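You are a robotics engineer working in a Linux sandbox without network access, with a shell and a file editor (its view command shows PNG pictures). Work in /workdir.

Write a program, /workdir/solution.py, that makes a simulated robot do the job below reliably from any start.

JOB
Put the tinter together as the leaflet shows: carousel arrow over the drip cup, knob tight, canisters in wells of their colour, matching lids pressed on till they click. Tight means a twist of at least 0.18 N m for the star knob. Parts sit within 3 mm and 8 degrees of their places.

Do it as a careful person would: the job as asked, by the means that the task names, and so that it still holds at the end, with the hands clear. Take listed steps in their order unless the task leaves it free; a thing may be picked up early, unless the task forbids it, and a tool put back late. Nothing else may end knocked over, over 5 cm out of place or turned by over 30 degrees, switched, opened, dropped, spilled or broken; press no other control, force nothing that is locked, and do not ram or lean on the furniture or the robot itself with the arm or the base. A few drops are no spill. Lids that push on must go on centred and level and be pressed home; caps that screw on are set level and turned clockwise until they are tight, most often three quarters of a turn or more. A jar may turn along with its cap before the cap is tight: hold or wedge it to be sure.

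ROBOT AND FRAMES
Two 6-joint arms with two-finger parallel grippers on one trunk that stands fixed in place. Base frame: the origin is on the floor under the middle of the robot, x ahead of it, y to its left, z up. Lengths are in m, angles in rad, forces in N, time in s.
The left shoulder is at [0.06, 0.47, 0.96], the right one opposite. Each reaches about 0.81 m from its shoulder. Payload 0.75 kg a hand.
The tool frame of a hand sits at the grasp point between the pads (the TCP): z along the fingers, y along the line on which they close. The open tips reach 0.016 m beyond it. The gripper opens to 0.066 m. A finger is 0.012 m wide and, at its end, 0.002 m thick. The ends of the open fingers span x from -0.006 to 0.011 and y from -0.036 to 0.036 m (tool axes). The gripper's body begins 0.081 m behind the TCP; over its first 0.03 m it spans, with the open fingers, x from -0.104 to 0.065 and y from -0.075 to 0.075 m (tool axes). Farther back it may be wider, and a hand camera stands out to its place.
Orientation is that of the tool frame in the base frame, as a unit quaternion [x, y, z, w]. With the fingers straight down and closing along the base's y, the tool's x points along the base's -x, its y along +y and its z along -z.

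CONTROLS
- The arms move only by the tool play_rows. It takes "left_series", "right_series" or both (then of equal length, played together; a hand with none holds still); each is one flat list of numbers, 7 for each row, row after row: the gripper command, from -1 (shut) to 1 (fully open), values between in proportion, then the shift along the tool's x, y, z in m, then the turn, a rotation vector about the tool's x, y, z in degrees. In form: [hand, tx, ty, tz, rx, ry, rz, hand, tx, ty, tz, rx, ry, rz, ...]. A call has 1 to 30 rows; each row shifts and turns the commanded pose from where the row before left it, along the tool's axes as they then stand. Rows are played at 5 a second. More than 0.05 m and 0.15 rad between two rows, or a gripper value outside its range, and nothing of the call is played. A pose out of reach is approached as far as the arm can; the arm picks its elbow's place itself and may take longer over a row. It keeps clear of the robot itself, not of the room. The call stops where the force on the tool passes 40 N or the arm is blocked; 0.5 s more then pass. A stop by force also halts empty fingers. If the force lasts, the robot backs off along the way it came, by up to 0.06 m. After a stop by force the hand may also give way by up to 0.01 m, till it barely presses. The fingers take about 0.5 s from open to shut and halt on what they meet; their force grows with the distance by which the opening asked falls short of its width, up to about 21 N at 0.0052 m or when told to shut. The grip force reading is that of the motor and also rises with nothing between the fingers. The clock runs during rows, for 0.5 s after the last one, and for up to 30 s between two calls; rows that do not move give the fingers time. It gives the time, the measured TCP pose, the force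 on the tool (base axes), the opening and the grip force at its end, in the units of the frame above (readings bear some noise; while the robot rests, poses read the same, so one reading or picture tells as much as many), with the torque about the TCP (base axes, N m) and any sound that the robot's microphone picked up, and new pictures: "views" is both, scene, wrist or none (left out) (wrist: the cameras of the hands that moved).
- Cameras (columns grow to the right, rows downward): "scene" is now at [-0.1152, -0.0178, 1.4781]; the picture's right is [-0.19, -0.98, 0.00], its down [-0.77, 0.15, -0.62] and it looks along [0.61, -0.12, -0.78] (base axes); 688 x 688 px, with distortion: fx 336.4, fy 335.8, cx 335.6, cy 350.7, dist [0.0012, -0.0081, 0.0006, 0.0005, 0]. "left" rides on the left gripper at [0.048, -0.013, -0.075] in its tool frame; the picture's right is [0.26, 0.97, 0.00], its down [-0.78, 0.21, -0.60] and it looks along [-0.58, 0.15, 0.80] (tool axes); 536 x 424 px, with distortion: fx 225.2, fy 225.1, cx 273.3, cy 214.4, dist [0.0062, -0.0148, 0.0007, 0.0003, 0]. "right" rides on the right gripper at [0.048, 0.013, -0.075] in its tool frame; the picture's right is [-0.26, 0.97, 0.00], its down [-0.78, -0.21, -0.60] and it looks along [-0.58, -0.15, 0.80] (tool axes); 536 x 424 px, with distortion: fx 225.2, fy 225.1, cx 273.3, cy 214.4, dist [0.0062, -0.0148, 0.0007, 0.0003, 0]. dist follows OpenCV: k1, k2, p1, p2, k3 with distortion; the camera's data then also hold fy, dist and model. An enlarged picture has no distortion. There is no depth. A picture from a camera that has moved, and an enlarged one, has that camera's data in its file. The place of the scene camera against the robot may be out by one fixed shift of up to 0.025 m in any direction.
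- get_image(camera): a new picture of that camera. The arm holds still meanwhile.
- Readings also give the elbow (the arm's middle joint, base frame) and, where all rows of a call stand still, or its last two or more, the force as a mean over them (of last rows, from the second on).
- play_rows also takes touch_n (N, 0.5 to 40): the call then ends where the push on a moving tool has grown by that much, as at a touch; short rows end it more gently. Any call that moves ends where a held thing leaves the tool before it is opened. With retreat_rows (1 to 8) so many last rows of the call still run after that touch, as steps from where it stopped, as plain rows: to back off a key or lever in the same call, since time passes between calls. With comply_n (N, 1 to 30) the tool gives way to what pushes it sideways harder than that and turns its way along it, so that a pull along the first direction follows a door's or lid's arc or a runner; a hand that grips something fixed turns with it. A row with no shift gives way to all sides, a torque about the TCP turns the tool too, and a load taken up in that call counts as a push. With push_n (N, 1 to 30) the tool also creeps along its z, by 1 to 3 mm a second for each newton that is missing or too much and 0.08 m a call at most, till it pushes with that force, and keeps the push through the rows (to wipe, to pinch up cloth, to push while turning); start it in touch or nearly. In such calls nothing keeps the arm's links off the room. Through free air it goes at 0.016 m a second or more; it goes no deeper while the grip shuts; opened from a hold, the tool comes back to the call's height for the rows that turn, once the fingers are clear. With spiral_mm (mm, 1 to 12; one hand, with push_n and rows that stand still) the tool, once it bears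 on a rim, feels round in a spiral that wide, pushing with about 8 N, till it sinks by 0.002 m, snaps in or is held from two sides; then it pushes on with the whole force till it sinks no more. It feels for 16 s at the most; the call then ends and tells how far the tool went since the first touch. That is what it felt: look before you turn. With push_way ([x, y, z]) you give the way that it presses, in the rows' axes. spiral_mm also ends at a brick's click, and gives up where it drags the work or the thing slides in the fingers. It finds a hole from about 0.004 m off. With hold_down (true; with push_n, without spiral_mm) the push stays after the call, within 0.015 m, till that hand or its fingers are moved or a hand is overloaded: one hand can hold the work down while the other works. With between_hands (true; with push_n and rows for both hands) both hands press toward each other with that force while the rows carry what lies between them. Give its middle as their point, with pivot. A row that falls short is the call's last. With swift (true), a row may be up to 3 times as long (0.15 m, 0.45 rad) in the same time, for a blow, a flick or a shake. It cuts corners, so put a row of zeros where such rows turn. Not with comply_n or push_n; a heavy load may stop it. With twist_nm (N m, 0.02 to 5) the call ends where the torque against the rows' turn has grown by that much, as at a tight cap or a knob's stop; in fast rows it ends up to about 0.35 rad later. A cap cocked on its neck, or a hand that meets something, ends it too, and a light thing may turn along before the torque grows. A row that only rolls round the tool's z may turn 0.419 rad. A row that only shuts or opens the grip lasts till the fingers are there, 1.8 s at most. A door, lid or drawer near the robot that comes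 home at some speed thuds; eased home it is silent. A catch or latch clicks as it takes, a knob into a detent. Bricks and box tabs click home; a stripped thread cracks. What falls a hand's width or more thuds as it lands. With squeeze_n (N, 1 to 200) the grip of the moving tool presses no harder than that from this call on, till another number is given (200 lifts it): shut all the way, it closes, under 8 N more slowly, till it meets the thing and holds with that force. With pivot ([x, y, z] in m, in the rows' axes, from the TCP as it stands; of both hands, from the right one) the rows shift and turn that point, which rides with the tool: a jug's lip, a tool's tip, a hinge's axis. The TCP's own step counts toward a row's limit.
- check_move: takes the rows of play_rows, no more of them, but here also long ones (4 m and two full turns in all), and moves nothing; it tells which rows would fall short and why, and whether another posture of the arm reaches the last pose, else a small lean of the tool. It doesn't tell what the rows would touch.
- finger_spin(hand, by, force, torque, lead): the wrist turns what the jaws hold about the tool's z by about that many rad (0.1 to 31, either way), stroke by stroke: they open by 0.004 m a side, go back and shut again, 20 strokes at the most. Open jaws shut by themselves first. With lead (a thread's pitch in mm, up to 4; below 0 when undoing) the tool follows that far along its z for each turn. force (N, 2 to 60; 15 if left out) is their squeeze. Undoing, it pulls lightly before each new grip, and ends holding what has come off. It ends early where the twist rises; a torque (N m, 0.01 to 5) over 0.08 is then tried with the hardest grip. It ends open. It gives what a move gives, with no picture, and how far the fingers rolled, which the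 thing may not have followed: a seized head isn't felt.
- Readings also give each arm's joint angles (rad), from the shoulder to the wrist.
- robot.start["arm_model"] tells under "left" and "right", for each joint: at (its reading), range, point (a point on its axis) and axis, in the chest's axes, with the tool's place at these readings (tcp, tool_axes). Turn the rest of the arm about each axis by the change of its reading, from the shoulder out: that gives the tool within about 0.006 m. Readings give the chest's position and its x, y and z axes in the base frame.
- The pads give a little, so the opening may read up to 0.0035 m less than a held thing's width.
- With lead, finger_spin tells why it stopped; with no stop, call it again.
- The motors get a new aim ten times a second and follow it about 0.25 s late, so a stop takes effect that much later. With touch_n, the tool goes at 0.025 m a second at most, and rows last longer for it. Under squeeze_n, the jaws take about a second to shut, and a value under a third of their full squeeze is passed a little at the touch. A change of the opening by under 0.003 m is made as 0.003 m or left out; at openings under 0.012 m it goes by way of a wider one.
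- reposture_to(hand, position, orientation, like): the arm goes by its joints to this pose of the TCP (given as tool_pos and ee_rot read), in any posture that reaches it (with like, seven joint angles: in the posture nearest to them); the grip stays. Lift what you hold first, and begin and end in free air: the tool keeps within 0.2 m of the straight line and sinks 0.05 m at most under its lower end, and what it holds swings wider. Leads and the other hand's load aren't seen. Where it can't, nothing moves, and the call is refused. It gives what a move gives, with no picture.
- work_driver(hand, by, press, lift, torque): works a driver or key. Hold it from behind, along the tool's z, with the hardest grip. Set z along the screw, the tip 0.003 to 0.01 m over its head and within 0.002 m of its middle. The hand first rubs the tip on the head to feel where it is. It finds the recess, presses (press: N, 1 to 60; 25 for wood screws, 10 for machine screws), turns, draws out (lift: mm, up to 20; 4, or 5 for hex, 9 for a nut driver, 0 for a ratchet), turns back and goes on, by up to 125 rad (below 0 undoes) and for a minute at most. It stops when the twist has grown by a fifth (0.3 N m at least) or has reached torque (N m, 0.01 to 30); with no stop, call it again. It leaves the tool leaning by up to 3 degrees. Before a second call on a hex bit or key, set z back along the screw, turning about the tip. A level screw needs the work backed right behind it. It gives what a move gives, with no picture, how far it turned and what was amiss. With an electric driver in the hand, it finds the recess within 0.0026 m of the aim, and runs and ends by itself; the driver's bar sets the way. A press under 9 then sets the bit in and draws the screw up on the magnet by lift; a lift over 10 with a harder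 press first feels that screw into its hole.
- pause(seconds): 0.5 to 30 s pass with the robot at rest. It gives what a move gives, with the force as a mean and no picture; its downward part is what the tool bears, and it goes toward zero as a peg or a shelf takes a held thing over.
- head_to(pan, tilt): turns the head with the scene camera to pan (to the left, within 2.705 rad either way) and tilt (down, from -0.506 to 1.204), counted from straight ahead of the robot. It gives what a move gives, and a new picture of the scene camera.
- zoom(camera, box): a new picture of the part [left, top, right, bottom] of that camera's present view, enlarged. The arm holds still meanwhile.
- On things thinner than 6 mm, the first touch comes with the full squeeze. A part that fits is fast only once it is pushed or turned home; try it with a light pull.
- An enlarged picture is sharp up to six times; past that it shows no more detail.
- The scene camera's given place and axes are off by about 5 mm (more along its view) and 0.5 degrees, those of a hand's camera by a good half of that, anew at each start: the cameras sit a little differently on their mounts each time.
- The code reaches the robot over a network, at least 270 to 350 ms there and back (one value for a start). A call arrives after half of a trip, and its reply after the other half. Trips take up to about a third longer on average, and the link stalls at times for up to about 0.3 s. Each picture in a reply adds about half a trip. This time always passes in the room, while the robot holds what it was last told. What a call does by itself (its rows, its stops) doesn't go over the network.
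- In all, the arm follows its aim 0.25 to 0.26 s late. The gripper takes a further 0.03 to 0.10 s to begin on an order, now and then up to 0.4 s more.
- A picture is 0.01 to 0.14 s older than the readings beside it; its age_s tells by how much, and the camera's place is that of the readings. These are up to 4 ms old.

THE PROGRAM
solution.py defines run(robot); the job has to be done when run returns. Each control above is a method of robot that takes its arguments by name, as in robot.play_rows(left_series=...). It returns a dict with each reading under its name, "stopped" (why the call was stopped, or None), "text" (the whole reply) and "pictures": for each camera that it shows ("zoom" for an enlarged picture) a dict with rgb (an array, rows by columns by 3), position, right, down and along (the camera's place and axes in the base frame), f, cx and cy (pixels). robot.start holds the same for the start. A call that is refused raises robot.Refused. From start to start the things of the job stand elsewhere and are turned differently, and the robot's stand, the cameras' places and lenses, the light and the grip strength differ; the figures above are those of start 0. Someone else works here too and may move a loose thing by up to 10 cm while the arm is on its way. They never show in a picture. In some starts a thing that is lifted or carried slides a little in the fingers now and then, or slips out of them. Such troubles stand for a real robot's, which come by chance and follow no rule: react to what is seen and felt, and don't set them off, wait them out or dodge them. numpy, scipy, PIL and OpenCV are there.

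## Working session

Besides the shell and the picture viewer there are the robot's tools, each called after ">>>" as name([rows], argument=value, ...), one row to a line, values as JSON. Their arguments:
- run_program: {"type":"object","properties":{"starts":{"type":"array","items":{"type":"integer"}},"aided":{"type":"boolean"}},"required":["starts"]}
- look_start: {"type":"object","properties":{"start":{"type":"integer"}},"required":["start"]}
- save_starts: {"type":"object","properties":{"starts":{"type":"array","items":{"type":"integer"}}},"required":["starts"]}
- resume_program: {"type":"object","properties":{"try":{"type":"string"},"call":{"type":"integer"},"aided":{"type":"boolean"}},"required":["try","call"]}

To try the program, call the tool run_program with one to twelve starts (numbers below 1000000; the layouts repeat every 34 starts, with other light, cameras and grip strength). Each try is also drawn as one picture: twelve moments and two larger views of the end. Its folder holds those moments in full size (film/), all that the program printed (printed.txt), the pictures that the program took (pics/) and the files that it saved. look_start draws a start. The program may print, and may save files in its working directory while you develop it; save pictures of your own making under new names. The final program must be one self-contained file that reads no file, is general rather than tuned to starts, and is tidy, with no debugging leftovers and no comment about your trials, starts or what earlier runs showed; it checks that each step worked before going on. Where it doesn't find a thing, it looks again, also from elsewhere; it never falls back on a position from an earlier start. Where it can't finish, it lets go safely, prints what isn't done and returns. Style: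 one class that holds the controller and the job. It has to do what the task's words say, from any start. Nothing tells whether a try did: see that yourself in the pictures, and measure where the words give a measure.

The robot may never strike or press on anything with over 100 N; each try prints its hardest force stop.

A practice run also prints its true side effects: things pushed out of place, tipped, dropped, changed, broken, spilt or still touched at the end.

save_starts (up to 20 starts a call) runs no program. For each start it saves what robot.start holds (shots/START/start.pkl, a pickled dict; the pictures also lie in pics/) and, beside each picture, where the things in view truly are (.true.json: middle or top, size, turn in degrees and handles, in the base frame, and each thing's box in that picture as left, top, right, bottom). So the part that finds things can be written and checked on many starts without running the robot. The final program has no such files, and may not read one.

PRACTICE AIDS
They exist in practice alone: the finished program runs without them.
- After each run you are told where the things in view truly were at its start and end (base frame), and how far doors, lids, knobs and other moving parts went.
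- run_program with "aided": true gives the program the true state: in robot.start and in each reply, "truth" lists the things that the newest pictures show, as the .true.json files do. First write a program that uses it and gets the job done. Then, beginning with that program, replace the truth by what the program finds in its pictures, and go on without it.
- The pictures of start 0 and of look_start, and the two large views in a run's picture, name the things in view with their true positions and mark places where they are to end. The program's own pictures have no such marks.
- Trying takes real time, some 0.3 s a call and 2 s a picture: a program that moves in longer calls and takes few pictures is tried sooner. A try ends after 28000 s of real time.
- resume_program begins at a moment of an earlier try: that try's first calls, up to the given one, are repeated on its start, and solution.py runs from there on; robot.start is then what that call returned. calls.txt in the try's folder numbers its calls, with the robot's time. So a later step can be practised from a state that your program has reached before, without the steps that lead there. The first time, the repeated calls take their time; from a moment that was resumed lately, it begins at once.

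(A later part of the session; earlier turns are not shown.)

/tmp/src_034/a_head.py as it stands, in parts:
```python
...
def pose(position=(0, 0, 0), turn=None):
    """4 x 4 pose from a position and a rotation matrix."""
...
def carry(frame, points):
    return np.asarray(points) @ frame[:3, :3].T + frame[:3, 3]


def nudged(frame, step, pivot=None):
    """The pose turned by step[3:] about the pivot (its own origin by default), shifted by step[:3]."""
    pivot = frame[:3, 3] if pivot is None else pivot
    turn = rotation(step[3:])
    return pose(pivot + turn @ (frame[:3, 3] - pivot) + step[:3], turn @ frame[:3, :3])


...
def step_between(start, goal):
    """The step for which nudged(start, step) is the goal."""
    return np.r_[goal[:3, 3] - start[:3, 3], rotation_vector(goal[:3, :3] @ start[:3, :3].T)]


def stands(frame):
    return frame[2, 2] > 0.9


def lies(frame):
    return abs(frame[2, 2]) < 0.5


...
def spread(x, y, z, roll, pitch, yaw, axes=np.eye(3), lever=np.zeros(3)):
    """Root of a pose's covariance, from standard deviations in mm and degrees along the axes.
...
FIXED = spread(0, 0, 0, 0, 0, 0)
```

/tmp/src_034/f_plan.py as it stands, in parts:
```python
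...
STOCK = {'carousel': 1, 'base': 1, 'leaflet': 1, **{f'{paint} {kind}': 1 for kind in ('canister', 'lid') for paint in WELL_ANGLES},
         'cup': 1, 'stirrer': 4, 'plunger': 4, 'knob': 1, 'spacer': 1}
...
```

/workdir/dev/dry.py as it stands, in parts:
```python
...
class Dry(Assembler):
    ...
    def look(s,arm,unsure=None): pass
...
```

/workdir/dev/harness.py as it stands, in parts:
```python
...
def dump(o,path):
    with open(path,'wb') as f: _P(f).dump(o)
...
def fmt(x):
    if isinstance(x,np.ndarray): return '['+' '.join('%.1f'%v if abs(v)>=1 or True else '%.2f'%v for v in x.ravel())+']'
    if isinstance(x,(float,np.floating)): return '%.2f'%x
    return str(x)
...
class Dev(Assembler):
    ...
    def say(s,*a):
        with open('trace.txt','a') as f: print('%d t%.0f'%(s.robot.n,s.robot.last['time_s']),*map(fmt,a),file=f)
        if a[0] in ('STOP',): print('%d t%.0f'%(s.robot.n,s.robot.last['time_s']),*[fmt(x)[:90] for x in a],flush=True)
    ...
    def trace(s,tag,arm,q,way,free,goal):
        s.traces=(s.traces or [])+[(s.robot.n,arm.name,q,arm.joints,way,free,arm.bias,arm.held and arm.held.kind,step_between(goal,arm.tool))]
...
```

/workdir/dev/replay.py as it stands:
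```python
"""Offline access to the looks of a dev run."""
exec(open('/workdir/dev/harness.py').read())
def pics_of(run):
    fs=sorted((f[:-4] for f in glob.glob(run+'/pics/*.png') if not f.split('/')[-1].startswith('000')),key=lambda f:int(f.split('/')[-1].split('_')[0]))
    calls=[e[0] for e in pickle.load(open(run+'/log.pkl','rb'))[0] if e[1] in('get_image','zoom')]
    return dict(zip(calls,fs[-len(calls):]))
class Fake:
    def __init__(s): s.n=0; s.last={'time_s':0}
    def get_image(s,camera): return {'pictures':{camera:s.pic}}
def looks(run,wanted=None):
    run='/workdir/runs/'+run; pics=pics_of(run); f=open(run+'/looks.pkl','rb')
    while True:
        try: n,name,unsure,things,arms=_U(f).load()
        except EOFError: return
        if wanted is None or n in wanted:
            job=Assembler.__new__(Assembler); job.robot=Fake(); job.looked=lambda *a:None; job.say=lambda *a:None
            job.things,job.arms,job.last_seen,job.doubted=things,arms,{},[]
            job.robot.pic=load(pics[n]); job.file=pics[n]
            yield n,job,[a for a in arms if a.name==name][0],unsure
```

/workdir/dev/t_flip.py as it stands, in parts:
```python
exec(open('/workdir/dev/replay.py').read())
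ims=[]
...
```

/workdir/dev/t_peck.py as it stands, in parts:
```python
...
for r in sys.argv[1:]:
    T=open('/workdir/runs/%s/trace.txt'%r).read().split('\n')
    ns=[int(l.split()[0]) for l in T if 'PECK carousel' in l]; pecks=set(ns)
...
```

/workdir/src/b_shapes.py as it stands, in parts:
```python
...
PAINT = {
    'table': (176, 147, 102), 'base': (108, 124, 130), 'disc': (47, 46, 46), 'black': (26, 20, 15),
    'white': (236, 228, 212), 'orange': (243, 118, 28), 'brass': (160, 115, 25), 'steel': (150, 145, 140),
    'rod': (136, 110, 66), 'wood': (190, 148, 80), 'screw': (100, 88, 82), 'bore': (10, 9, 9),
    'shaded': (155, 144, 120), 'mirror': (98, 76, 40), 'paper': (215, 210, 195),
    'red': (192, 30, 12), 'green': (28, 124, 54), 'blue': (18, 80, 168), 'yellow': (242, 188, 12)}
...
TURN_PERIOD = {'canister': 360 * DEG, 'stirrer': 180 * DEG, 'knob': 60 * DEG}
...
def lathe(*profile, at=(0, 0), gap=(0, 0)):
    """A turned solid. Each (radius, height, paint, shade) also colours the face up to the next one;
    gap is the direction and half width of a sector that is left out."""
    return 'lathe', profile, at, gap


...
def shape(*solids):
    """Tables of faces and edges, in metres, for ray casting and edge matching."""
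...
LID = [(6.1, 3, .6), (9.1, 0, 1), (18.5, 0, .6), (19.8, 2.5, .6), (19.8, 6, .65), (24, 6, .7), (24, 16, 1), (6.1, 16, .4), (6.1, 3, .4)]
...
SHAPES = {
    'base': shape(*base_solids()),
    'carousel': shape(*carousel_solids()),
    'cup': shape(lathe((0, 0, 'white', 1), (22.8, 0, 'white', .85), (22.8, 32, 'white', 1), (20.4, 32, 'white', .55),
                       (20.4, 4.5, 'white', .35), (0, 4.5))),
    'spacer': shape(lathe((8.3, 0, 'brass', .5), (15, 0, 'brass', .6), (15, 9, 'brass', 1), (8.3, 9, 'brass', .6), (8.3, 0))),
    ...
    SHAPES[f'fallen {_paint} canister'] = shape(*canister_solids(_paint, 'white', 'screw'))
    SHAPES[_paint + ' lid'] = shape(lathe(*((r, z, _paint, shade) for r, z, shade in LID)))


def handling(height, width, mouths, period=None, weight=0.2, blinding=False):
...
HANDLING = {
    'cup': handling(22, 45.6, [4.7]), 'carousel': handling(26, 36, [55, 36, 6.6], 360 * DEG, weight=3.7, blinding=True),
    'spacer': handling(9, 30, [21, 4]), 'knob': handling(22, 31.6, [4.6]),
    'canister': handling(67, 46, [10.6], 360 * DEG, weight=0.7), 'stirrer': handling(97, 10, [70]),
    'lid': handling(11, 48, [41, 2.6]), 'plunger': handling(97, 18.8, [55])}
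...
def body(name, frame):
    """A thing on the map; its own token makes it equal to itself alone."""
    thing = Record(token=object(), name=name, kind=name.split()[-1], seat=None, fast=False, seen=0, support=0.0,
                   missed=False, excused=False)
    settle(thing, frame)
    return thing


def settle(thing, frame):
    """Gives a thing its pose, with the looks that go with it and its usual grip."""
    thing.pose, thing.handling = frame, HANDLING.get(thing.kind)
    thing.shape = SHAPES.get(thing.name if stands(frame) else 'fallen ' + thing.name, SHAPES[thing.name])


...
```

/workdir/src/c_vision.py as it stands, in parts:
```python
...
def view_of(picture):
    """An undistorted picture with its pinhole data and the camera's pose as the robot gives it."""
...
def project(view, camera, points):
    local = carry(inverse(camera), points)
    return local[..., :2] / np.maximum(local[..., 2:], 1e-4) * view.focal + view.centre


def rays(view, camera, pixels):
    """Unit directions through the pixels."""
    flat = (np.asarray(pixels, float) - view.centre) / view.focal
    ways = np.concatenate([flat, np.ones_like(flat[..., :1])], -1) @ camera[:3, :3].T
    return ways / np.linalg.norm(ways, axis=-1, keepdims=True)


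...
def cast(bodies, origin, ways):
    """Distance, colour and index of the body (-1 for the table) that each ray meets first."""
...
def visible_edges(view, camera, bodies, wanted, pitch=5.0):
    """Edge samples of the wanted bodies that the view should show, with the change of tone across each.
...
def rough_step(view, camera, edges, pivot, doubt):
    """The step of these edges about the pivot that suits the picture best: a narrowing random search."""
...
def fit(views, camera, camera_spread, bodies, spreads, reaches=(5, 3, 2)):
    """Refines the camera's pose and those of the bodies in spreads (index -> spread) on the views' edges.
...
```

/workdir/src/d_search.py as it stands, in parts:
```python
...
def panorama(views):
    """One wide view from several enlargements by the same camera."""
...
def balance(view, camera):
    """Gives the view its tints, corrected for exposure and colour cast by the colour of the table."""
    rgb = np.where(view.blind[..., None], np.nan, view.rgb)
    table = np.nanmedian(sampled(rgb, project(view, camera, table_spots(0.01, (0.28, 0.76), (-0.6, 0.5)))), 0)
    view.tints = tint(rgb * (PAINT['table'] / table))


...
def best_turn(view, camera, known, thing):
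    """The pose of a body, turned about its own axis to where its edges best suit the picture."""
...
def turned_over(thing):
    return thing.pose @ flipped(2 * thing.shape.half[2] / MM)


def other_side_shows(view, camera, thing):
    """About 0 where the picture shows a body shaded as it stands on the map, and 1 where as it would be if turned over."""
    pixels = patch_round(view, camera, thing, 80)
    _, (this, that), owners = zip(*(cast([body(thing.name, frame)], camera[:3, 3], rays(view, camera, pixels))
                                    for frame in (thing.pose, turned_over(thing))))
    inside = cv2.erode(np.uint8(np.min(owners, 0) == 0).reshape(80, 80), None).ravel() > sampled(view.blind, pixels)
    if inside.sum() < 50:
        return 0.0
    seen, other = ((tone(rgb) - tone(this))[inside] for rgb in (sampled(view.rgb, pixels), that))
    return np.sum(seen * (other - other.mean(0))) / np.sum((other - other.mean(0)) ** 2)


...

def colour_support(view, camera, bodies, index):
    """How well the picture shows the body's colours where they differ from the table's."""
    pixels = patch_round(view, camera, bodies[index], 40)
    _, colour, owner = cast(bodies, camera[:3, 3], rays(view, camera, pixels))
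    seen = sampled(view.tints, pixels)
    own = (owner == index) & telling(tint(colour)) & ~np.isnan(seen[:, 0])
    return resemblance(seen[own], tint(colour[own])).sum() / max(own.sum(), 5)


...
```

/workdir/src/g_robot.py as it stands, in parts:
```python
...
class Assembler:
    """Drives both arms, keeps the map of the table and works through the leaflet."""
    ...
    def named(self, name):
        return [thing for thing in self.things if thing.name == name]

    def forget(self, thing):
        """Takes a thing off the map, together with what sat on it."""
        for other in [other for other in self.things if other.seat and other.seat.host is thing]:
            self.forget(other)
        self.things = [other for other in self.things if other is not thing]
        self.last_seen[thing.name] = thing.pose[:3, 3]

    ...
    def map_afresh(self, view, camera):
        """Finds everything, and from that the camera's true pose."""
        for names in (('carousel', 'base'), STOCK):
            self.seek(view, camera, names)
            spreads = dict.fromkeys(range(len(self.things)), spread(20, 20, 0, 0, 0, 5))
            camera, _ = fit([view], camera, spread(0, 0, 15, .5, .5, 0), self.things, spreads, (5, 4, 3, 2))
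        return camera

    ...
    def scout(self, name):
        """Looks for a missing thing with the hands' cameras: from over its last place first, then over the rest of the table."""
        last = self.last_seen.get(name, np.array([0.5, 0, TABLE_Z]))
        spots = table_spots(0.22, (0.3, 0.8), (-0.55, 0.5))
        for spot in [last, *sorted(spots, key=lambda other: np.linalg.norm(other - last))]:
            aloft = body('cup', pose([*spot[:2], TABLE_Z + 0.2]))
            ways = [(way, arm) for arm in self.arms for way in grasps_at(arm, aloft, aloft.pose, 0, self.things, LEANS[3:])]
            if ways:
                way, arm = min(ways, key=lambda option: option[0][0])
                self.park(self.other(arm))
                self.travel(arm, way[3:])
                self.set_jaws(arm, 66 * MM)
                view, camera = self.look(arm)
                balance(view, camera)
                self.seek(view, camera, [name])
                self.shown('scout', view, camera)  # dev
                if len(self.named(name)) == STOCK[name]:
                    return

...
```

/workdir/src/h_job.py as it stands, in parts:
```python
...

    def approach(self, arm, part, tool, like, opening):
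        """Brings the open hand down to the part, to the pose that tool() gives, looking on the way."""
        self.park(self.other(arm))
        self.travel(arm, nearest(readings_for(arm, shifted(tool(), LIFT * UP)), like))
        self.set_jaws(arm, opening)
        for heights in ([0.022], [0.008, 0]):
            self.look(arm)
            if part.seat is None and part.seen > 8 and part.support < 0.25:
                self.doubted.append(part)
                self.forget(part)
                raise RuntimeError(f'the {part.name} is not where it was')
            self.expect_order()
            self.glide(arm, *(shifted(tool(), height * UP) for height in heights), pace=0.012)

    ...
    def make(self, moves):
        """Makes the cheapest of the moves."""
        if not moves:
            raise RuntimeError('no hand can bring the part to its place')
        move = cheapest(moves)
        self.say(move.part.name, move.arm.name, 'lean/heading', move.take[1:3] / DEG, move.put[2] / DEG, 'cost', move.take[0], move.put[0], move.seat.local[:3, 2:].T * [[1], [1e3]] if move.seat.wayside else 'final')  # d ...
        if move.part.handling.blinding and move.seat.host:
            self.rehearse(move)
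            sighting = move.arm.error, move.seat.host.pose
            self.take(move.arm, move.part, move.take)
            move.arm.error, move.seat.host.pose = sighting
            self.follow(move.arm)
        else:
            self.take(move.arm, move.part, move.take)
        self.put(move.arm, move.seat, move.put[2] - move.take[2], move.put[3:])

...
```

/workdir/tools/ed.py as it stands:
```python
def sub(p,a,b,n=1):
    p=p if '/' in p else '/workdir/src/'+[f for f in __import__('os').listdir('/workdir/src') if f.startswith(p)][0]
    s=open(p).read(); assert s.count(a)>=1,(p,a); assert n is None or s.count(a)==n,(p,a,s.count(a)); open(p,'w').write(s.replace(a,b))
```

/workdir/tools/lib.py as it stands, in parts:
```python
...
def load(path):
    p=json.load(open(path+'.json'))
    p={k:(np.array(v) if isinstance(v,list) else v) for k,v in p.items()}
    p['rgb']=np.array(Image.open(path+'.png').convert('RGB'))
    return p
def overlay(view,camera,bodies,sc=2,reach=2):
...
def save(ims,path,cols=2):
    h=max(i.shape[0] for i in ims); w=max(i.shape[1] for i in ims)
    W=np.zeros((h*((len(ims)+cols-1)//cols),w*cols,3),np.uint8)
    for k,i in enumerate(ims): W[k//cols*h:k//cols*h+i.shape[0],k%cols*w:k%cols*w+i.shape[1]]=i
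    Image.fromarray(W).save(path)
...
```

View /tmp/m.jpg

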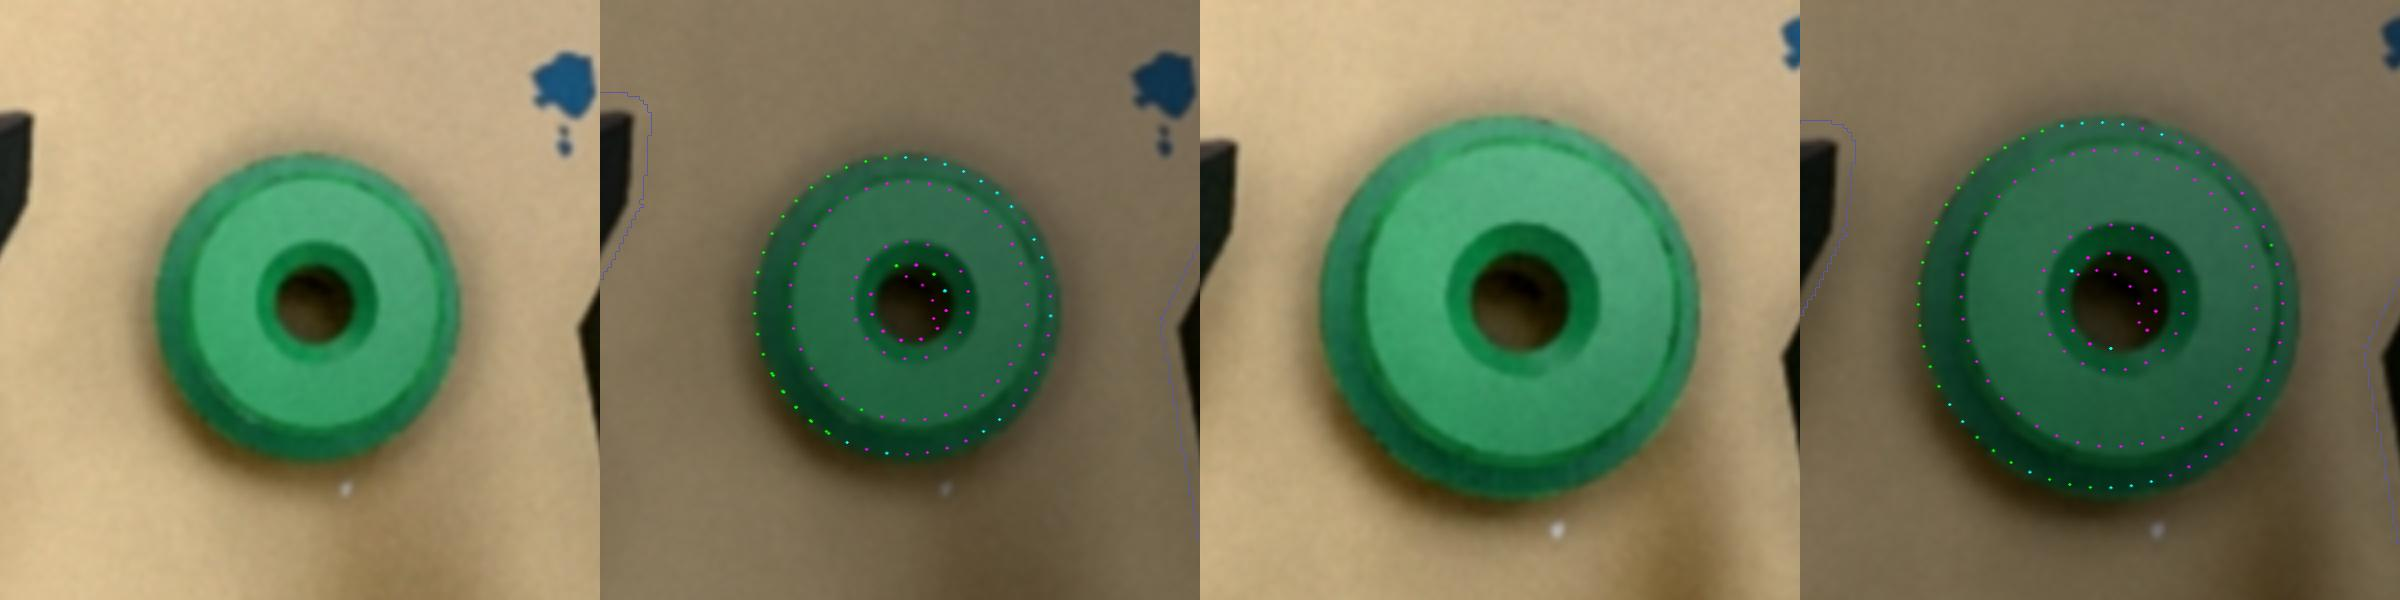

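```bash
cd /workdir && cat > /tmp/e2.py <<'EOF'
exec(open('/workdir/tools/ed.py').read())
sub('b_', '''    SHAPES[_paint + ' lid'] = shape(lathe(*((r, z, _paint, shade) for r, z, shade in LID)))
''', '''    SHAPES[_paint + ' lid'] = shape(lathe(*((r, z, _paint, shade) for r, z, shade in LID)))
    SHAPES[f'fallen {_paint} lid'] = shape(lathe(*((r, z, _paint, 0.8) for r, z, _ in LID)))
''')
sub('d_', '''zip(*(cast([body(thing.name, frame)], camera[:3, 3], rays(view, camera, pixels))''', '''zip(*(cast([Record(pose=frame, shape=SHAPES[thing.name])], camera[:3, 3], rays(view, camera, pixels))''')
sub('d_', '''def colour_support(''', '''def refitted(view, camera, known, thing):
    """A copy of a standing body, fitted anew as one that may be some millimetres off and turned."""
    trial, doubt = body(thing.name, thing.pose), spread(3, 3, 0, 0, 0, 5)
    bodies, index = known + [trial], len(known)
    edges = visible_edges(view, camera, bodies, [index])
    trial.pose = nudged(trial.pose, rough_step(view, camera, edges, trial.pose[:3, 3], doubt))
    for reaches in ((7, 4), (4, 2, 2)):
        if trial.kind in TURN_PERIOD:
            trial.pose = best_turn(view, camera, known, trial)
        fit([view], camera, FIXED, bodies, {index: doubt}, reaches)
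    return trial


def colour_support(''')
sub('h_', '''    def approach(self''', '''    def confirm(self, part, view, camera):
        """Makes sure that a loose part is as the map has it, seeking it close by if it fits the view badly."""
        if part.kind == 'lid' and not lies(part.pose) and other_side_shows(view, camera, part) > 0.5:
            settle(part, turned_over(part))
            raise RuntimeError(f'the {part.name} lies the other way up')
        if part.seen > 8 and part.support < 0.6 and stands(part.pose):
            trial = refitted(view, camera, [thing for thing in self.things if thing is not part], part)
            self.say('  refit', part.name, part.support, trial.support, step_between(part.pose, trial.pose) * 1e3)  # dev
            if trial.support > max(part.support + 0.1, 0.45):
                part.pose, part.support = trial.pose, trial.support
        if part.seen > 8 and part.support < 0.25:
            self.doubted.append(part)
            self.forget(part)
            raise RuntimeError(f'the {part.name} is not where it was')

    def approach(self''')
sub('h_', '''            self.look(arm)
            if part.seat is None and part.seen > 8 and part.support < 0.25:
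                self.doubted.append(part)
                self.forget(part)
                raise RuntimeError(f'the {part.name} is not where it was')
''', '''            view, camera = self.look(arm)
            if part.seat is None:
                self.confirm(part, view, camera)
''')
EOF
python /tmp/e2.py; grep -n -E "MISHAP|knob (left|right)|plunger (left|right)" runs/035_start212/trace.txt runs/035_start213/trace.txt | cut -c1-170
cat > dev/t_refit.py <<'EOF'
exec(open('/workdir/dev/replay.py').read())
import re,sys
for r in sys.argv[1:]:
    T=open('/workdir/runs/%s/trace.txt'%r).read().split('\n'); want={}; cur=None
    for l in T:
        if 'lean/heading' in l: cur=' '.join(l.split()[2:l.split().index('lean/heading')-1]); k=0
        elif cur and '     look [' in l and k<2: want[int(l.split()[0])]=cur; k+=1
        elif 'MISHAP' in l: cur=None
    for n,job,arm,unsure in looks(r,set(want)):
        for t in job.things: t.handling=HANDLING.get(t.kind)
        part=min(job.named(want[n]),key=lambda t:np.linalg.norm(t.pose[:2,3]-arm.tool[:2,3]))
        view,cam=job.look(arm)
        extra=''
        if part.kind=='lid': extra='flip %.2f'%other_side_shows(view,cam,part)
        if part.support<.7 and stands(part.pose):
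            t=refitted(view,cam,[x for x in job.things if x is not part],part)
            print(r[-3:],n,part.name,part.seen,'%.2f -> %.2f'%(part.support,t.support),fmt(step_between(part.pose,t.pose)[[0,1,5]]*1e3),extra)
EOF
python dev/t_refit.py 035_start212 035_start213 035_start210
```

```text
runs/035_start212/trace.txt:150:205 t303 knob left lean/heading [30.0 240.0] 240.00 cost 0.85 0.95 [0.0 0.0 1.0 340.0 60.0 740.0]
runs/035_start212/trace.txt:166:228 t336 knob right lean/heading [20.0 100.0] 60.00 cost 1.88 1.35 final
runs/035_start212/trace.txt:170:234 t346 MISHAP the knob is not where it was
runs/035_start212/trace.txt:206:251 t374 knob right lean/heading [20.0 20.0] 60.00 cost 1.88 1.35 final
runs/035_start212/trace.txt:532:756 t1244 plunger right lean/heading [40.0 40.0] 0.00 cost 2.33 4.98 final
runs/035_start212/trace.txt:550:781 t1276 plunger right lean/heading [40.0 20.0] 220.00 cost 1.93 1.81 final
runs/035_start212/trace.txt:568:811 t1321 plunger right lean/heading [40.0 50.0] 110.00 cost 1.85 2.18 final
runs/035_start212/trace.txt:571:819 t1335 MISHAP the plunger is not where it was
runs/035_start212/trace.txt:600:831 t1353 plunger right lean/heading [40.0 20.0] 190.00 cost 1.77 1.75 final
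runs/035_start212/trace.txt:618:860 t1398 plunger right lean/heading [40.0 50.0] 110.00 cost 1.94 2.14 final
runs/035_start213/trace.txt:96:128 t199 knob left lean/heading [30.0 300.0] 300.00 cost 0.89 1.40 final
runs/035_start213/trace.txt:99:132 t205 MISHAP the knob is not where it was
runs/035_start213/trace.txt:125:138 t210 knob left lean/heading [30.0 300.0] 300.00 cost 0.94 1.41 final
runs/035_start213/trace.txt:461:691 t1175 plunger right lean/heading [40.0 20.0] 250.00 cost 1.86 2.14 [0.0 0.0 1.0 36.0 0.0 3.0]
runs/035_start213/trace.txt:479:720 t1220 plunger left lean/heading [40.0 290.0] 260.00 cost 1.68 2.41 final
runs/035_start213/trace.txt:502:752 t1271 plunger right lean/heading [40.0 20.0] 250.00 cost 1.77 2.14 final
runs/035_start213/trace.txt:521:780 t1315 plunger right lean/heading [40.0 50.0] 110.00 cost 1.65 2.52 final
runs/035_start213/trace.txt:539:809 t1359 plunger right lean/heading [40.0 50.0] 190.00 cost 1.81 1.79 final
212 154 spacer 55 0.64 -> 0.62 [-0.0 -0.1 11.9] 
212 156 spacer 63 0.56 -> 0.56 [0.0 -0.0 2.4] 
212 178 spacer 52 0.37 -> 0.38 [0.5 1.0 -77.0] 
212 180 spacer 73 0.30 -> 0.31 [0.2 0.7 41.4] 
212 209 knob 24 0.50 -> 1.00 [-0.6 -0.2 245.4] 
212 211 knob 30 0.40 -> 1.00 [-0.0 -0.2 227.4] 
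212 234 knob 24 0.17 -> 1.00 [-2.5 2.0 253.3] 
212 819 plunger 10 0.20 -> 0.80 [-2.5 0.0 124.8] 
212 839 plunger 12 0.67 -> 0.82 [-0.2 -0.0 -79.0] 
212 841 plunger 15 0.53 -> 0.56 [-0.0 -0.0 -16.1] 
212 867 plunger 14 0.64 -> 0.53 [-0.1 -0.1 20.6] 
213 105 spacer 52 0.52 -> 0.59 [0.6 0.5 -29.0] 
213 107 spacer 67 0.43 -> 0.44 [-0.1 -0.2 77.1] 
213 132 knob 20 0.00 -> 0.00 [-7.8 6.0 1072.8] 
213 535 green lid 65 0.65 -> 0.63 [-0.0 -0.1 4.3] flip -0.00
210 106 spacer 53 0.34 -> 0.36 [0.1 0.2 -22.0] 
210 108 spacer 63 0.33 -> 0.41 [-0.1 -0.1 11.8] 
210 541 green lid 66 0.67 -> 0.67 [0.0 -0.0 -16.0] flip 0.04
210 543 green lid 77 0.69 -> 0.69 [-0.0 -0.0 7.9] flip 0.04
210 567 green lid 65 0.49 -> 0.45 [0.0 0.1 185.8] flip 0.07
210 569 green lid 82 0.65 -> 0.65 [-0.0 -0.0 40.5] flip 0.05
210 743 green lid 80 0.64 -> 0.65 [0.0 0.0 -12.5] flip 0.89
210 792 green lid 50 0.62 -> 0.75 [-0.4 -0.2 123.9] flip 0.71
210 837 green lid 51 0.02 -> 0.25 [-5.1 2.2 -114.4] flip -0.33
210 848 green lid 51 0.02 -> 0.27 [-4.9 2.4 2.3] flip -0.32
210 850 green lid 62 0.03 -> 0.17 [-6.7 1.4 68.2] flip -0.28
210 894 green lid 51 0.08 -> 0.21 [-3.4 2.3 -83.7] flip -0.12
210 896 green lid 64 0.03 -> 0.19 [-5.8 0.9 88.8] flip 0.22
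210 928 green lid 51 0.00 -> 0.27 [-3.6 2.2 -4.9] flip -0.22
210 930 green lid 59 0.10 -> 0.22 [-5.2 1.2 28.3] flip 0.02
210 962 green lid 51 0.02 -> 0.25 [-4.0 2.3 -66.0] flip -0.22
210 964 green lid 61 0.03 -> 0.22 [-6.4 1.3 44.6] flip -0.04
```

```bash
cd /workdir && cat > dev/t_crop.py <<'EOF'
exec(open('/workdir/dev/replay.py').read())
import sys
name=sys.argv[1].replace('_',' '); H=int(sys.argv[2]); ims=[]
for a in sys.argv[3:]:
    r,ns=a.split(':')
    for n,job,arm,unsure in looks(r,set(map(int,ns.split(',')))):
        for t in job.things: t.handling=HANDLING.get(t.kind)
        part=min(job.named(name),key=lambda t:np.linalg.norm(t.pose[:2,3]-arm.tool[:2,3]))
        view,cam=job.look(arm); print(r,n,part.seen,round(part.support,2))
        c=project(view,cam,carry(part.pose,part.shape.middle)).astype(int); k=max(1,round(180/H))
        o=overlay(view,cam,job.things,k); raw=cv2.resize(np.clip(view.rgb*1.4,0,255).astype(np.uint8),None,fx=k,fy=k,interpolation=cv2.INTER_CUBIC)
        ims+=[np.pad(im,((k*H,k*H),(k*H,k*H),(0,0)))[k*c[1]:k*c[1]+2*k*H,k*c[0]:k*c[0]+2*k*H] for im in (raw,o)]
save(ims,'/tmp/m.jpg',4)
EOF
python dev/t_crop.py spacer 45 035_start212:156,180 035_start213:107 035_start210:108
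```

```text
035_start212 156 63 0.56
035_start212 180 73 0.3
035_start213 107 67 0.43
035_start210 108 63 0.33
```

View /tmp/m.jpg

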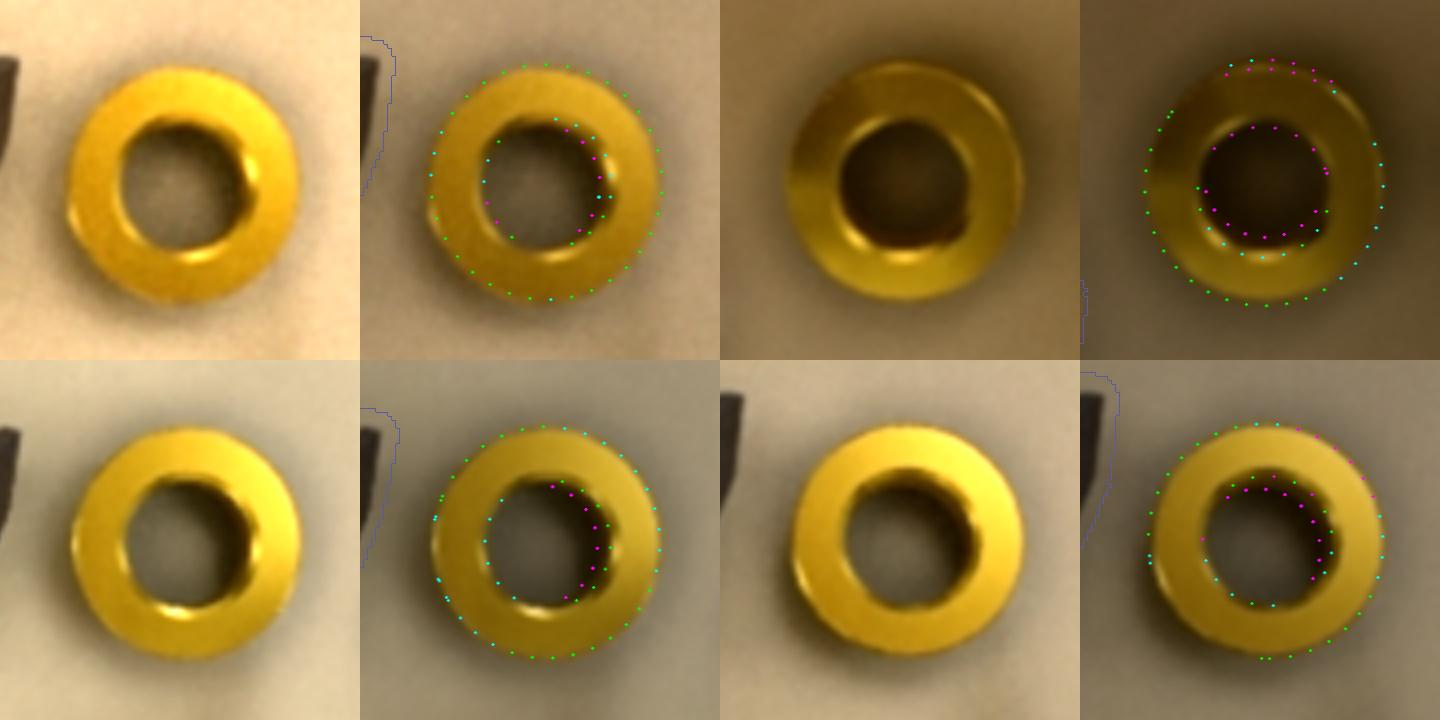

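```bash
cd /workdir && cat > dev/t_spacer.py <<'EOF'
exec(open('/workdir/dev/replay.py').read())
import sys
D=[]
for r in ['035_start210','035_start212','035_start213']:
    T=open('/workdir/runs/%s/trace.txt'%r).read().split('\n'); want=set(); cur=None
    for l in T:
        if 'lean/heading' in l: cur=l.split()[2]
        elif cur=='spacer' and '     look [' in l: want.add(int(l.split()[0]))
    for n,job,arm,unsure in looks(r,want):
        for t in job.things: t.handling=HANDLING.get(t.kind)
        view,cam=job.look(arm); sp=job.named('spacer')[0]
        D.append((r[-3:],n,view,cam,job.things,sp,sp.pose,'held' if arm.held else 'seat' if sp.seat else 'tab'))
def trial(R,r,h,paint,wall,side,floor=None):
    PAINT['brass']=paint
    prof=[(r,0,'brass',.5),(R,0,'brass',side),(R,h,'brass',1),(r,h,'brass',wall),(r,0)]
    sh=shape(lathe(*prof),*([lathe((r,.2,'table',floor),(0,.2))] if floor else [])); out={}
    for _,n,view,cam,things,sp,p,k in D:
        sp.pose,sp.shape=p,sh; fit([view],cam,FIXED,things,{things.index(sp):spread(1,1,0,0,0,0)},(4,2,2)); out.setdefault(k,[]).append(sp.support)
    print((R,r,h,paint,wall,side,floor),{k:'%.2f/%.2f'%(np.mean(v),np.min(v)) for k,v in out.items()},flush=True)
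B=(160,115,25)
for a in [(15,8.3,9,B,.6,.6),(14.7,8.3,9,B,.6,.6),(14.5,8.3,9,B,.6,.6),(15,8.3,8,B,.6,.6),(14.7,8.6,9,B,.6,.6),(14.7,8.3,9,B,.3,.6),(14.7,8.3,9,B,.3,.6,.3),(14.7,8.3,9,B,.3,1,.3),(14.7,8.3,9,(180,135,20),.3,.6,.3),(14.7,8.3,9,(190,145,25),.3,.8,.3),(14.7,8.3,9,B,.2,.6,.15)]: trial(*a)
EOF
python dev/t_spacer.py
```

```text
(15, 8.3, 9, (160, 115, 25), 0.6, 0.6, None) {'tab': '0.47/0.31', 'held': '0.49/0.21', 'seat': '0.66/0.53'}
(14.7, 8.3, 9, (160, 115, 25), 0.6, 0.6, None) {'tab': '0.43/0.23', 'held': '0.46/0.17', 'seat': '0.62/0.48'}
(14.5, 8.3, 9, (160, 115, 25), 0.6, 0.6, None) {'tab': '0.44/0.26', 'held': '0.42/0.20', 'seat': '0.47/0.38'}
(15, 8.3, 8, (160, 115, 25), 0.6, 0.6, None) {'tab': '0.48/0.31', 'held': '0.50/0.20', 'seat': '0.66/0.49'}
(14.7, 8.6, 9, (160, 115, 25), 0.6, 0.6, None) {'tab': '0.42/0.26', 'held': '0.46/0.15', 'seat': '0.67/0.58'}
(14.7, 8.3, 9, (160, 115, 25), 0.3, 0.6, None) {'tab': '0.41/0.22', 'held': '0.43/0.17', 'seat': '0.68/0.59'}
(14.7, 8.3, 9, (160, 115, 25), 0.3, 0.6, 0.3) {'tab': '0.49/0.35', 'held': '0.47/0.22', 'seat': '0.66/0.59'}
(14.7, 8.3, 9, (160, 115, 25), 0.3, 1, 0.3) {'tab': '0.50/0.33', 'held': '0.45/0.21', 'seat': '0.67/0.62'}
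(14.7, 8.3, 9, (180, 135, 20), 0.3, 0.6, 0.3) {'tab': '0.55/0.39', 'held': '0.47/0.19', 'seat': '0.68/0.62'}
(14.7, 8.3, 9, (190, 145, 25), 0.3, 0.8, 0.3) {'tab': '0.58/0.42', 'held': '0.48/0.19', 'seat': '0.70/0.67'}
(14.7, 8.3, 9, (160, 115, 25), 0.2, 0.6, 0.15) {'tab': '0.48/0.37', 'held': '0.45/0.26', 'seat': '0.60/0.53'}
```

```bash
cd /workdir && sed -i '$d' dev/t_spacer.py && cat >> dev/t_spacer.py <<'EOF'
C=(185,140,22)
for a in [(15,8.3,9,C,.6,.6),(15,8.3,9,C,.25,.8,.25),(15,8.5,9,C,.25,.8,.25),(15,8.5,9,C,.2,.8,.2),(15,8.5,9,C,.35,.8,.35),(15.2,8.5,9,C,.25,.8,.25),(15,8.7,9,C,.25,.8,.25),(15,8.5,8,C,.25,.8,.25),(15,8.5,9,C,.25,.6,.25),(15,8.5,9,C,.25,1,.25),(15,8.5,9,(200,155,25),.25,.8,.25),(15,8.5,9,(170,128,12),.25,.8,.25),(15,8.5,9,C,.12,.8,.2)]: trial(*a)
EOF
python dev/t_spacer.py; ls dev/*.py; grep -n "spacer" runs/03[35]*/trace.txt | grep survey | awk '{print $6,$7}' | sort -n | head -8 | tr '\n' ';'
```

```text
(15, 8.3, 9, (185, 140, 22), 0.6, 0.6, None) {'tab': '0.55/0.36', 'held': '0.51/0.22', 'seat': '0.69/0.56'}
(15, 8.3, 9, (185, 140, 22), 0.25, 0.8, 0.25) {'tab': '0.64/0.47', 'held': '0.48/0.19', 'seat': '0.72/0.65'}
(15, 8.5, 9, (185, 140, 22), 0.25, 0.8, 0.25) {'tab': '0.58/0.46', 'held': '0.48/0.23', 'seat': '0.71/0.65'}
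(15, 8.5, 9, (185, 140, 22), 0.2, 0.8, 0.2) {'tab': '0.60/0.44', 'held': '0.48/0.23', 'seat': '0.70/0.65'}
(15, 8.5, 9, (185, 140, 22), 0.35, 0.8, 0.35) {'tab': '0.60/0.44', 'held': '0.48/0.23', 'seat': '0.71/0.66'}
(15.2, 8.5, 9, (185, 140, 22), 0.25, 0.8, 0.25) {'tab': '0.60/0.48', 'held': '0.45/0.24', 'seat': '0.67/0.54'}
(15, 8.7, 9, (185, 140, 22), 0.25, 0.8, 0.25) {'tab': '0.57/0.42', 'held': '0.47/0.20', 'seat': '0.70/0.69'}
(15, 8.5, 8, (185, 140, 22), 0.25, 0.8, 0.25) {'tab': '0.59/0.39', 'held': '0.48/0.23', 'seat': '0.67/0.62'}
(15, 8.5, 9, (185, 140, 22), 0.25, 0.6, 0.25) {'tab': '0.58/0.43', 'held': '0.48/0.23', 'seat': '0.71/0.65'}
(15, 8.5, 9, (185, 140, 22), 0.25, 1, 0.25) {'tab': '0.59/0.46', 'held': '0.47/0.23', 'seat': '0.71/0.65'}
(15, 8.5, 9, (200, 155, 25), 0.25, 0.8, 0.25) {'tab': '0.65/0.51', 'held': '0.48/0.23', 'seat': '0.71/0.65'}
(15, 8.5, 9, (170, 128, 12), 0.25, 0.8, 0.25) {'tab': '0.57/0.41', 'held': '0.47/0.18', 'seat': '0.67/0.55'}
(15, 8.5, 9, (185, 140, 22), 0.12, 0.8, 0.2) {'tab': '0.54/0.47', 'held': '0.42/0.21', 'seat': '0.71/0.65'}
dev/bench_search.py
dev/bundle.py
dev/data.py
dev/dims.py
dev/dry.py
dev/dry_fall.py
dev/harness.py
dev/plan_test.py
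dev/replay.py
dev/show.py
dev/solution_dev.py
dev/stats.py
dev/t_crop.py
dev/t_fallen.py
dev/t_flip.py
dev/t_land.py
dev/t_lid.py
dev/t_peck.py
dev/t_refit.py
dev/t_spacer.py
dev/t_survey.py
dev/t_tilt.py
dev/t_torque.py
0.42 0.17;0.42 0.17;0.42 0.17;0.42 0.17;0.46 0.18;0.46 0.18;0.46 0.19;0.48 0.19;
```

```bash
cd /workdir && cat dev/t_survey.py; cat dev/bench_search.py | head -30; for k in cup knob stirrer plunger canister lid carousel; do echo -n "$k: "; grep -h -E "survey .*$k " runs/03[1-5]*/trace.txt | grep False | awk '{print $(NF-1)}' | sort -n | uniq -c | head -9 | awk '{printf "%s×%s ",$2,$1}'; echo; done
```

```text
exec(open('/workdir/dev/harness.py').read())
import sys
run=sys.argv[1]; n=int(sys.argv[2])
st=pickle.load(open('/workdir/shots/2/start.pkl','rb'))
class R: start=st
j=Dev.__new__(Dev); j.robot=type('P',(),dict(n=0,last={'time_s':0},start=st))(); 
Assembler.__init__(j,j.robot)
fs=sorted(glob.glob('/workdir/runs/%s/pics/*zoom.png'%run))[n:n+3]; print(fs)
view=panorama([view_of(load(f[:-4])) for f in fs]); cam=view.given; balance(view,cam)
t=time.time(); cam=j.map_afresh(view,cam); print(time.time()-t)
for b in j.things: print(b.name,b.pose[:3,3],round(b.score,2),round(b.pose[2,2],1))
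exec(open('/workdir/tools/lib.py').read())
import sys
from multiprocessing import Pool
def one(run):
    S=pickle.load(open(run+'/survey.pkl','rb')); n0=int(run.split('start')[1])%34
    V=panorama([view_of(z) for z in (S['zooms'][1],S['zooms'][0],S['zooms'][2])]); cam=V.given; balance(V,cam)
    B=[]; t=time.time(); miss=[]; junk={}
    for name,n in [('carousel',1),('base',1),('leaflet',1)]+[(c+' canister',1) for c in WELL_ANGLES]+[(c+' lid',1) for c in WELL_ANGLES]+[('cup',1),('stirrer',4),('plunger',4),('knob',1),('spacer',1)]:
        f=search(V,cam,B,name,n+1,pose([0,0,.006*(name=='plunger')])); B+=f[:n]
        if len(f)<n: miss.append(name)
        if len(f)>n: junk[name]=round(float(f[n].score),2)
        if name=='base':
            cam,_=fit([V],cam,spread(0,0,15,.5,.5,0),B,{i:spread(20,20,0,0,0,3) for i in range(len(B))},(5,4,3,2))
    cam,_=fit([V],cam,spread(0,0,10,.5,.5,0),B,{i:spread(10,10,0,0,0,10) for i in range(len(B))},(5,3,2))
    T=truth_bodies(json.load(open('shots/%d/pics/000_scene.true.json'%n0))['things'])
    P=[(t_,min((b for b in B if b.name==t_.name),key=lambda b:np.linalg.norm(b.pose[:3,3]-t_.pose[:3,3]),default=None)) for t_ in T]; P=[p for p in P if p[1]]
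    a=np.array([p[0].pose[:2,3]@[1,1j] for p in P]); b=np.array([p[1].pose[:2,3]@[1,1j] for p in P])
    r=np.sum((a-a.mean())*np.conj(b-b.mean())); r/=abs(r); e=abs(a-a.mean()-r*(b-b.mean()))*1e3
    ye=[abs(wrapped(yaw_of(p[0].pose)-yaw_of(p[1].pose)))/DEG for p in P if p[0].kind in('canister','carousel')]
    low=sorted(B,key=lambda b:b.score)[:2]
    print(run[-3:],'%.0fs'%(time.time()-t),'miss',miss,'junk',junk,'err %.1f max %.1f %s yaw %.1f'%(np.median(e),e.max(),P[e.argmax()][0].name,max(ye)),'shift',np.round((a.mean()-b.mean())*1e3),'low',[(b.name,round(float(b.score),2)) for b in low],flush=True)
    return [(b.name,b.pose) for b in B]
if __name__=='__main__':
    R=sorted(os.path.dirname(p) for p in glob.glob('runs/*/survey.pkl'))
    with Pool(2) as p: out=p.map(one,R)
    pickle.dump(dict(zip(R,out)),open('dev/maps.pkl','wb'))
cup: 0.55×2 0.56×8 0.57×2 0.58×5 0.59×12 0.61×3 0.62×1 0.71×1 
knob: 0.26×1 0.28×1 0.29×1 0.30×6 0.31×2 0.36×2 0.40×1 0.44×1 0.46×10 
stirrer: 0.00×2 0.11×1 0.18×1 0.19×2 0.24×1 0.25×4 0.28×4 0.29×9 0.30×17 
plunger: 0.35×1 0.41×1 0.42×3 0.43×3 0.44×4 0.45×4 0.46×5 0.47×1 0.48×3 
canister: 0.03×1 0.07×1 0.21×1 0.26×8 0.28×2 0.29×2 0.30×1 0.31×1 0.32×4 
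lid: 0.00×2 0.04×1 0.05×1 0.29×10 0.30×2 0.33×1 0.40×1 0.41×1 0.42×5 
carousel: 0.07×1 0.08×2 0.09×3 0.10×1 0.33×1 0.44×1 0.47×3 0.48×14 0.51×8 
```

```bash
cd /workdir && cat > dev/bench_map.py <<'EOF'
exec(open('/workdir/dev/harness.py').read())
import sys
from multiprocessing import Pool
st=pickle.load(open('/workdir/shots/2/start.pkl','rb'))
def first_surveys(lo=18):
    out={}
    for r in sorted(glob.glob('/workdir/runs/*_start*')):
        fs=sorted(glob.glob(r+'/pics/*zoom.png'),key=lambda f:int(f.split('/')[-1].split('_')[0]))[:3]
        c=open(r+'/calls.txt').read() if os.path.exists(r+'/calls.txt') else ''
        if len(fs)==3 and int(r.split('/')[-1][:3])>=lo and int(fs[2].split('/')[-1].split('_')[0])<=4 and 'resum' not in c[:600]: out[int(r.split('start')[-1])]=fs
    return out
def one(item):
    s,fs=item
    j=Assembler.__new__(Assembler); j.things=[]; j.last_seen={}; j.say=lambda *a:None
    view=panorama([view_of(load(f[:-4])) for f in fs]); cam=view.given; balance(view,cam)
    try: cam=j.map_afresh(view,cam)
    except Exception as e: print(s,'ERR',e); return s,None
    miss=[n for n in STOCK if len(j.named(n))<STOCK[n]]; low={}
    for b in j.things: low[b.kind]=min(low.get(b.kind,9),b.score)
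    print(s,s%34,miss or '',[b.name for b in j.things if not stands(b.pose)] or '',' '.join('%s %.2f'%(k[:4],v) for k,v in low.items()),flush=True)
    dump((view,cam,j.things),'/tmp/map_%d.pkl'%s)
    return s,[(b.name,b.pose) for b in j.things]
if __name__=='__main__':
    F=first_surveys(); want=[int(a) for a in sys.argv[1:]]
    with Pool(2) as p: out=p.map(one,[i for i in F.items() if not want or i[0] in want],1)
    M=pickle.load(open('/workdir/dev/maps.pkl','rb')); M.update({'z_start%d'%s:m for s,m in out if m}); pickle.dump(M,open('/workdir/dev/maps.pkl','wb'))
EOF
time python dev/bench_map.py
```

```text
real	0m0.563s
user	0m0.668s
sys	0m0.069s
```

```bash
cd /workdir && ls runs/035_start213/pics | head -8; head -8 runs/035_start213/calls.txt | cut -c1-150; ls runs | tr '\n' ' '
```

```text
000_left.json
000_left.png
000_right.json
000_right.png
000_scene.json
000_scene.png
006_zoom.json
006_zoom.png
1 1.9 s reposture_to
2 3.9 s reposture_to
3 5.8 s reposture_to
4 7.6 s reposture_to
5 8.1 s zoom
6 8.6 s zoom
7 9.2 s zoom
8 25.0 s get_image
003_start0 004_start0 005_start14 005_start6 006_start40 006_start6 007_start1 007_start2 008_start102 008_start103 008_start104 009_start105 009_start106 009_start107 009_start109 009_start110 009_start111 009_start112 009_start113 010_start105 011_start105 012_start105 012_start139 013_start102 013_start105 014_start105 015_start105 016_start105 017_start105 018_start102 018_start105 019_start105 019_start139 020_start102 020_start104 021_start104 021_start114 021_start115 021_start116 022_start104 022_start114 023_start102 023_start114 023_start115 023_start116 024_start114 025_start114 026_start114 027_start105 027_start139 028_start114 029_start114 030_start114 031_start117 031_start118 032_start0 032_start2 033_start119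 033_start120 034_start208 034_start209 035_start210 035_start211 035_start212 035_start213 
```

```bash
cd /workdir && sed -i "s/int(fs\[2\].split('\/')\[-1\].split('_')\[0\])<=4 and 'resum' not in c\[:600\]/int(fs[2].split('\/')[-1].split('_')[0])<=12 and ('zoom' in c[:300])/" dev/bench_map.py && time python dev/bench_map.py
```

```text
105 3   caro 0.19 base 0.29 leaf 0.38 cani 0.52 lid 0.54 cup 0.62 stir 0.47 plun 0.45 knob 0.30 spac 0.44
102 0   caro 0.47 base 0.53 leaf 0.32 cani 0.48 lid 0.52 cup 0.65 stir 0.41 plun 0.34 knob 0.31 spac 0.42
104 2   caro 0.17 base 0.40 leaf 0.30 cani 0.48 lid 0.56 cup 0.53 stir 0.41 plun 0.39 knob 0.30 spac 0.39
139 3   caro 0.54 base 0.60 leaf 0.38 cani 0.56 lid 0.58 cup 0.63 stir 0.40 plun 0.42 knob 0.28 spac 0.45
115 13   caro 0.14 base 0.22 leaf 0.39 cani 0.61 lid 0.53 cup 0.58 stir 0.38 plun 0.27 knob 0.31 spac 0.47
114 12   caro 0.26 base 0.44 leaf 0.32 cani 0.45 lid 0.59 cup 0.67 stir 0.41 plun 0.34 knob 0.35 spac 0.50
116 14   caro 0.42 base 0.58 leaf 0.39 cani 0.56 lid 0.52 cup 0.56 stir 0.38 plun 0.47 knob 0.24 spac 0.41
117 15   caro 0.35 base 0.48 leaf 0.36 cani 0.51 lid 0.41 cup 0.61 stir 0.36 plun 0.41 knob 0.24 spac 0.50
0 0   caro 0.21 base 0.34 leaf 0.33 cani 0.49 lid 0.50 cup 0.61 stir 0.43 plun 0.42 knob 0.31 spac 0.36
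118 16   caro 0.37 base 0.53 leaf 0.36 cani 0.55 lid 0.58 cup 0.70 stir 0.30 plun 0.40 knob 0.24 spac 0.42
2 2   caro 0.43 base 0.50 leaf 0.35 cani 0.52 lid 0.55 cup 0.54 stir 0.45 plun 0.39 knob 0.32 spac 0.50
119 17   caro 0.54 base 0.61 leaf 0.39 cani 0.57 lid 0.52 cup 0.63 stir 0.44 plun 0.39 knob 0.28 spac 0.45
208 4   caro 0.26 base 0.33 leaf 0.39 cani 0.55 lid 0.44 cup 0.58 stir 0.40 plun 0.46 knob 0.23 spac 0.50
120 18   caro 0.25 base 0.34 leaf 0.36 cani 0.58 lid 0.48 cup 0.57 stir 0.43 plun 0.38 knob 0.24 spac 0.41
210 6   caro 0.18 base 0.28 leaf 0.36 cani 0.55 lid 0.53 cup 0.61 stir 0.28 plun 0.44 knob 0.20 spac 0.47
209 5   caro 0.24 base 0.43 leaf 0.32 cani 0.53 lid 0.56 cup 0.65 stir 0.42 plun 0.37 knob 0.35 spac 0.44
211 7   caro 0.19 base 0.33 leaf 0.25 cani 0.47 lid 0.42 cup 0.60 stir 0.34 plun 0.30 knob 0.18 spac 0.40
212 8   caro 0.49 base 0.64 leaf 0.34 cani 0.54 lid 0.57 cup 0.65 stir 0.41 plun 0.29 knob 0.24 spac 0.46
213 9   caro 0.40 base 0.52 leaf 0.41 cani 0.56 lid 0.50 cup 0.58 stir 0.34 plun 0.38 knob 0.22 spac 0.48
real	2m18.350s
user	4m15.394s
sys	0m8.865s
```

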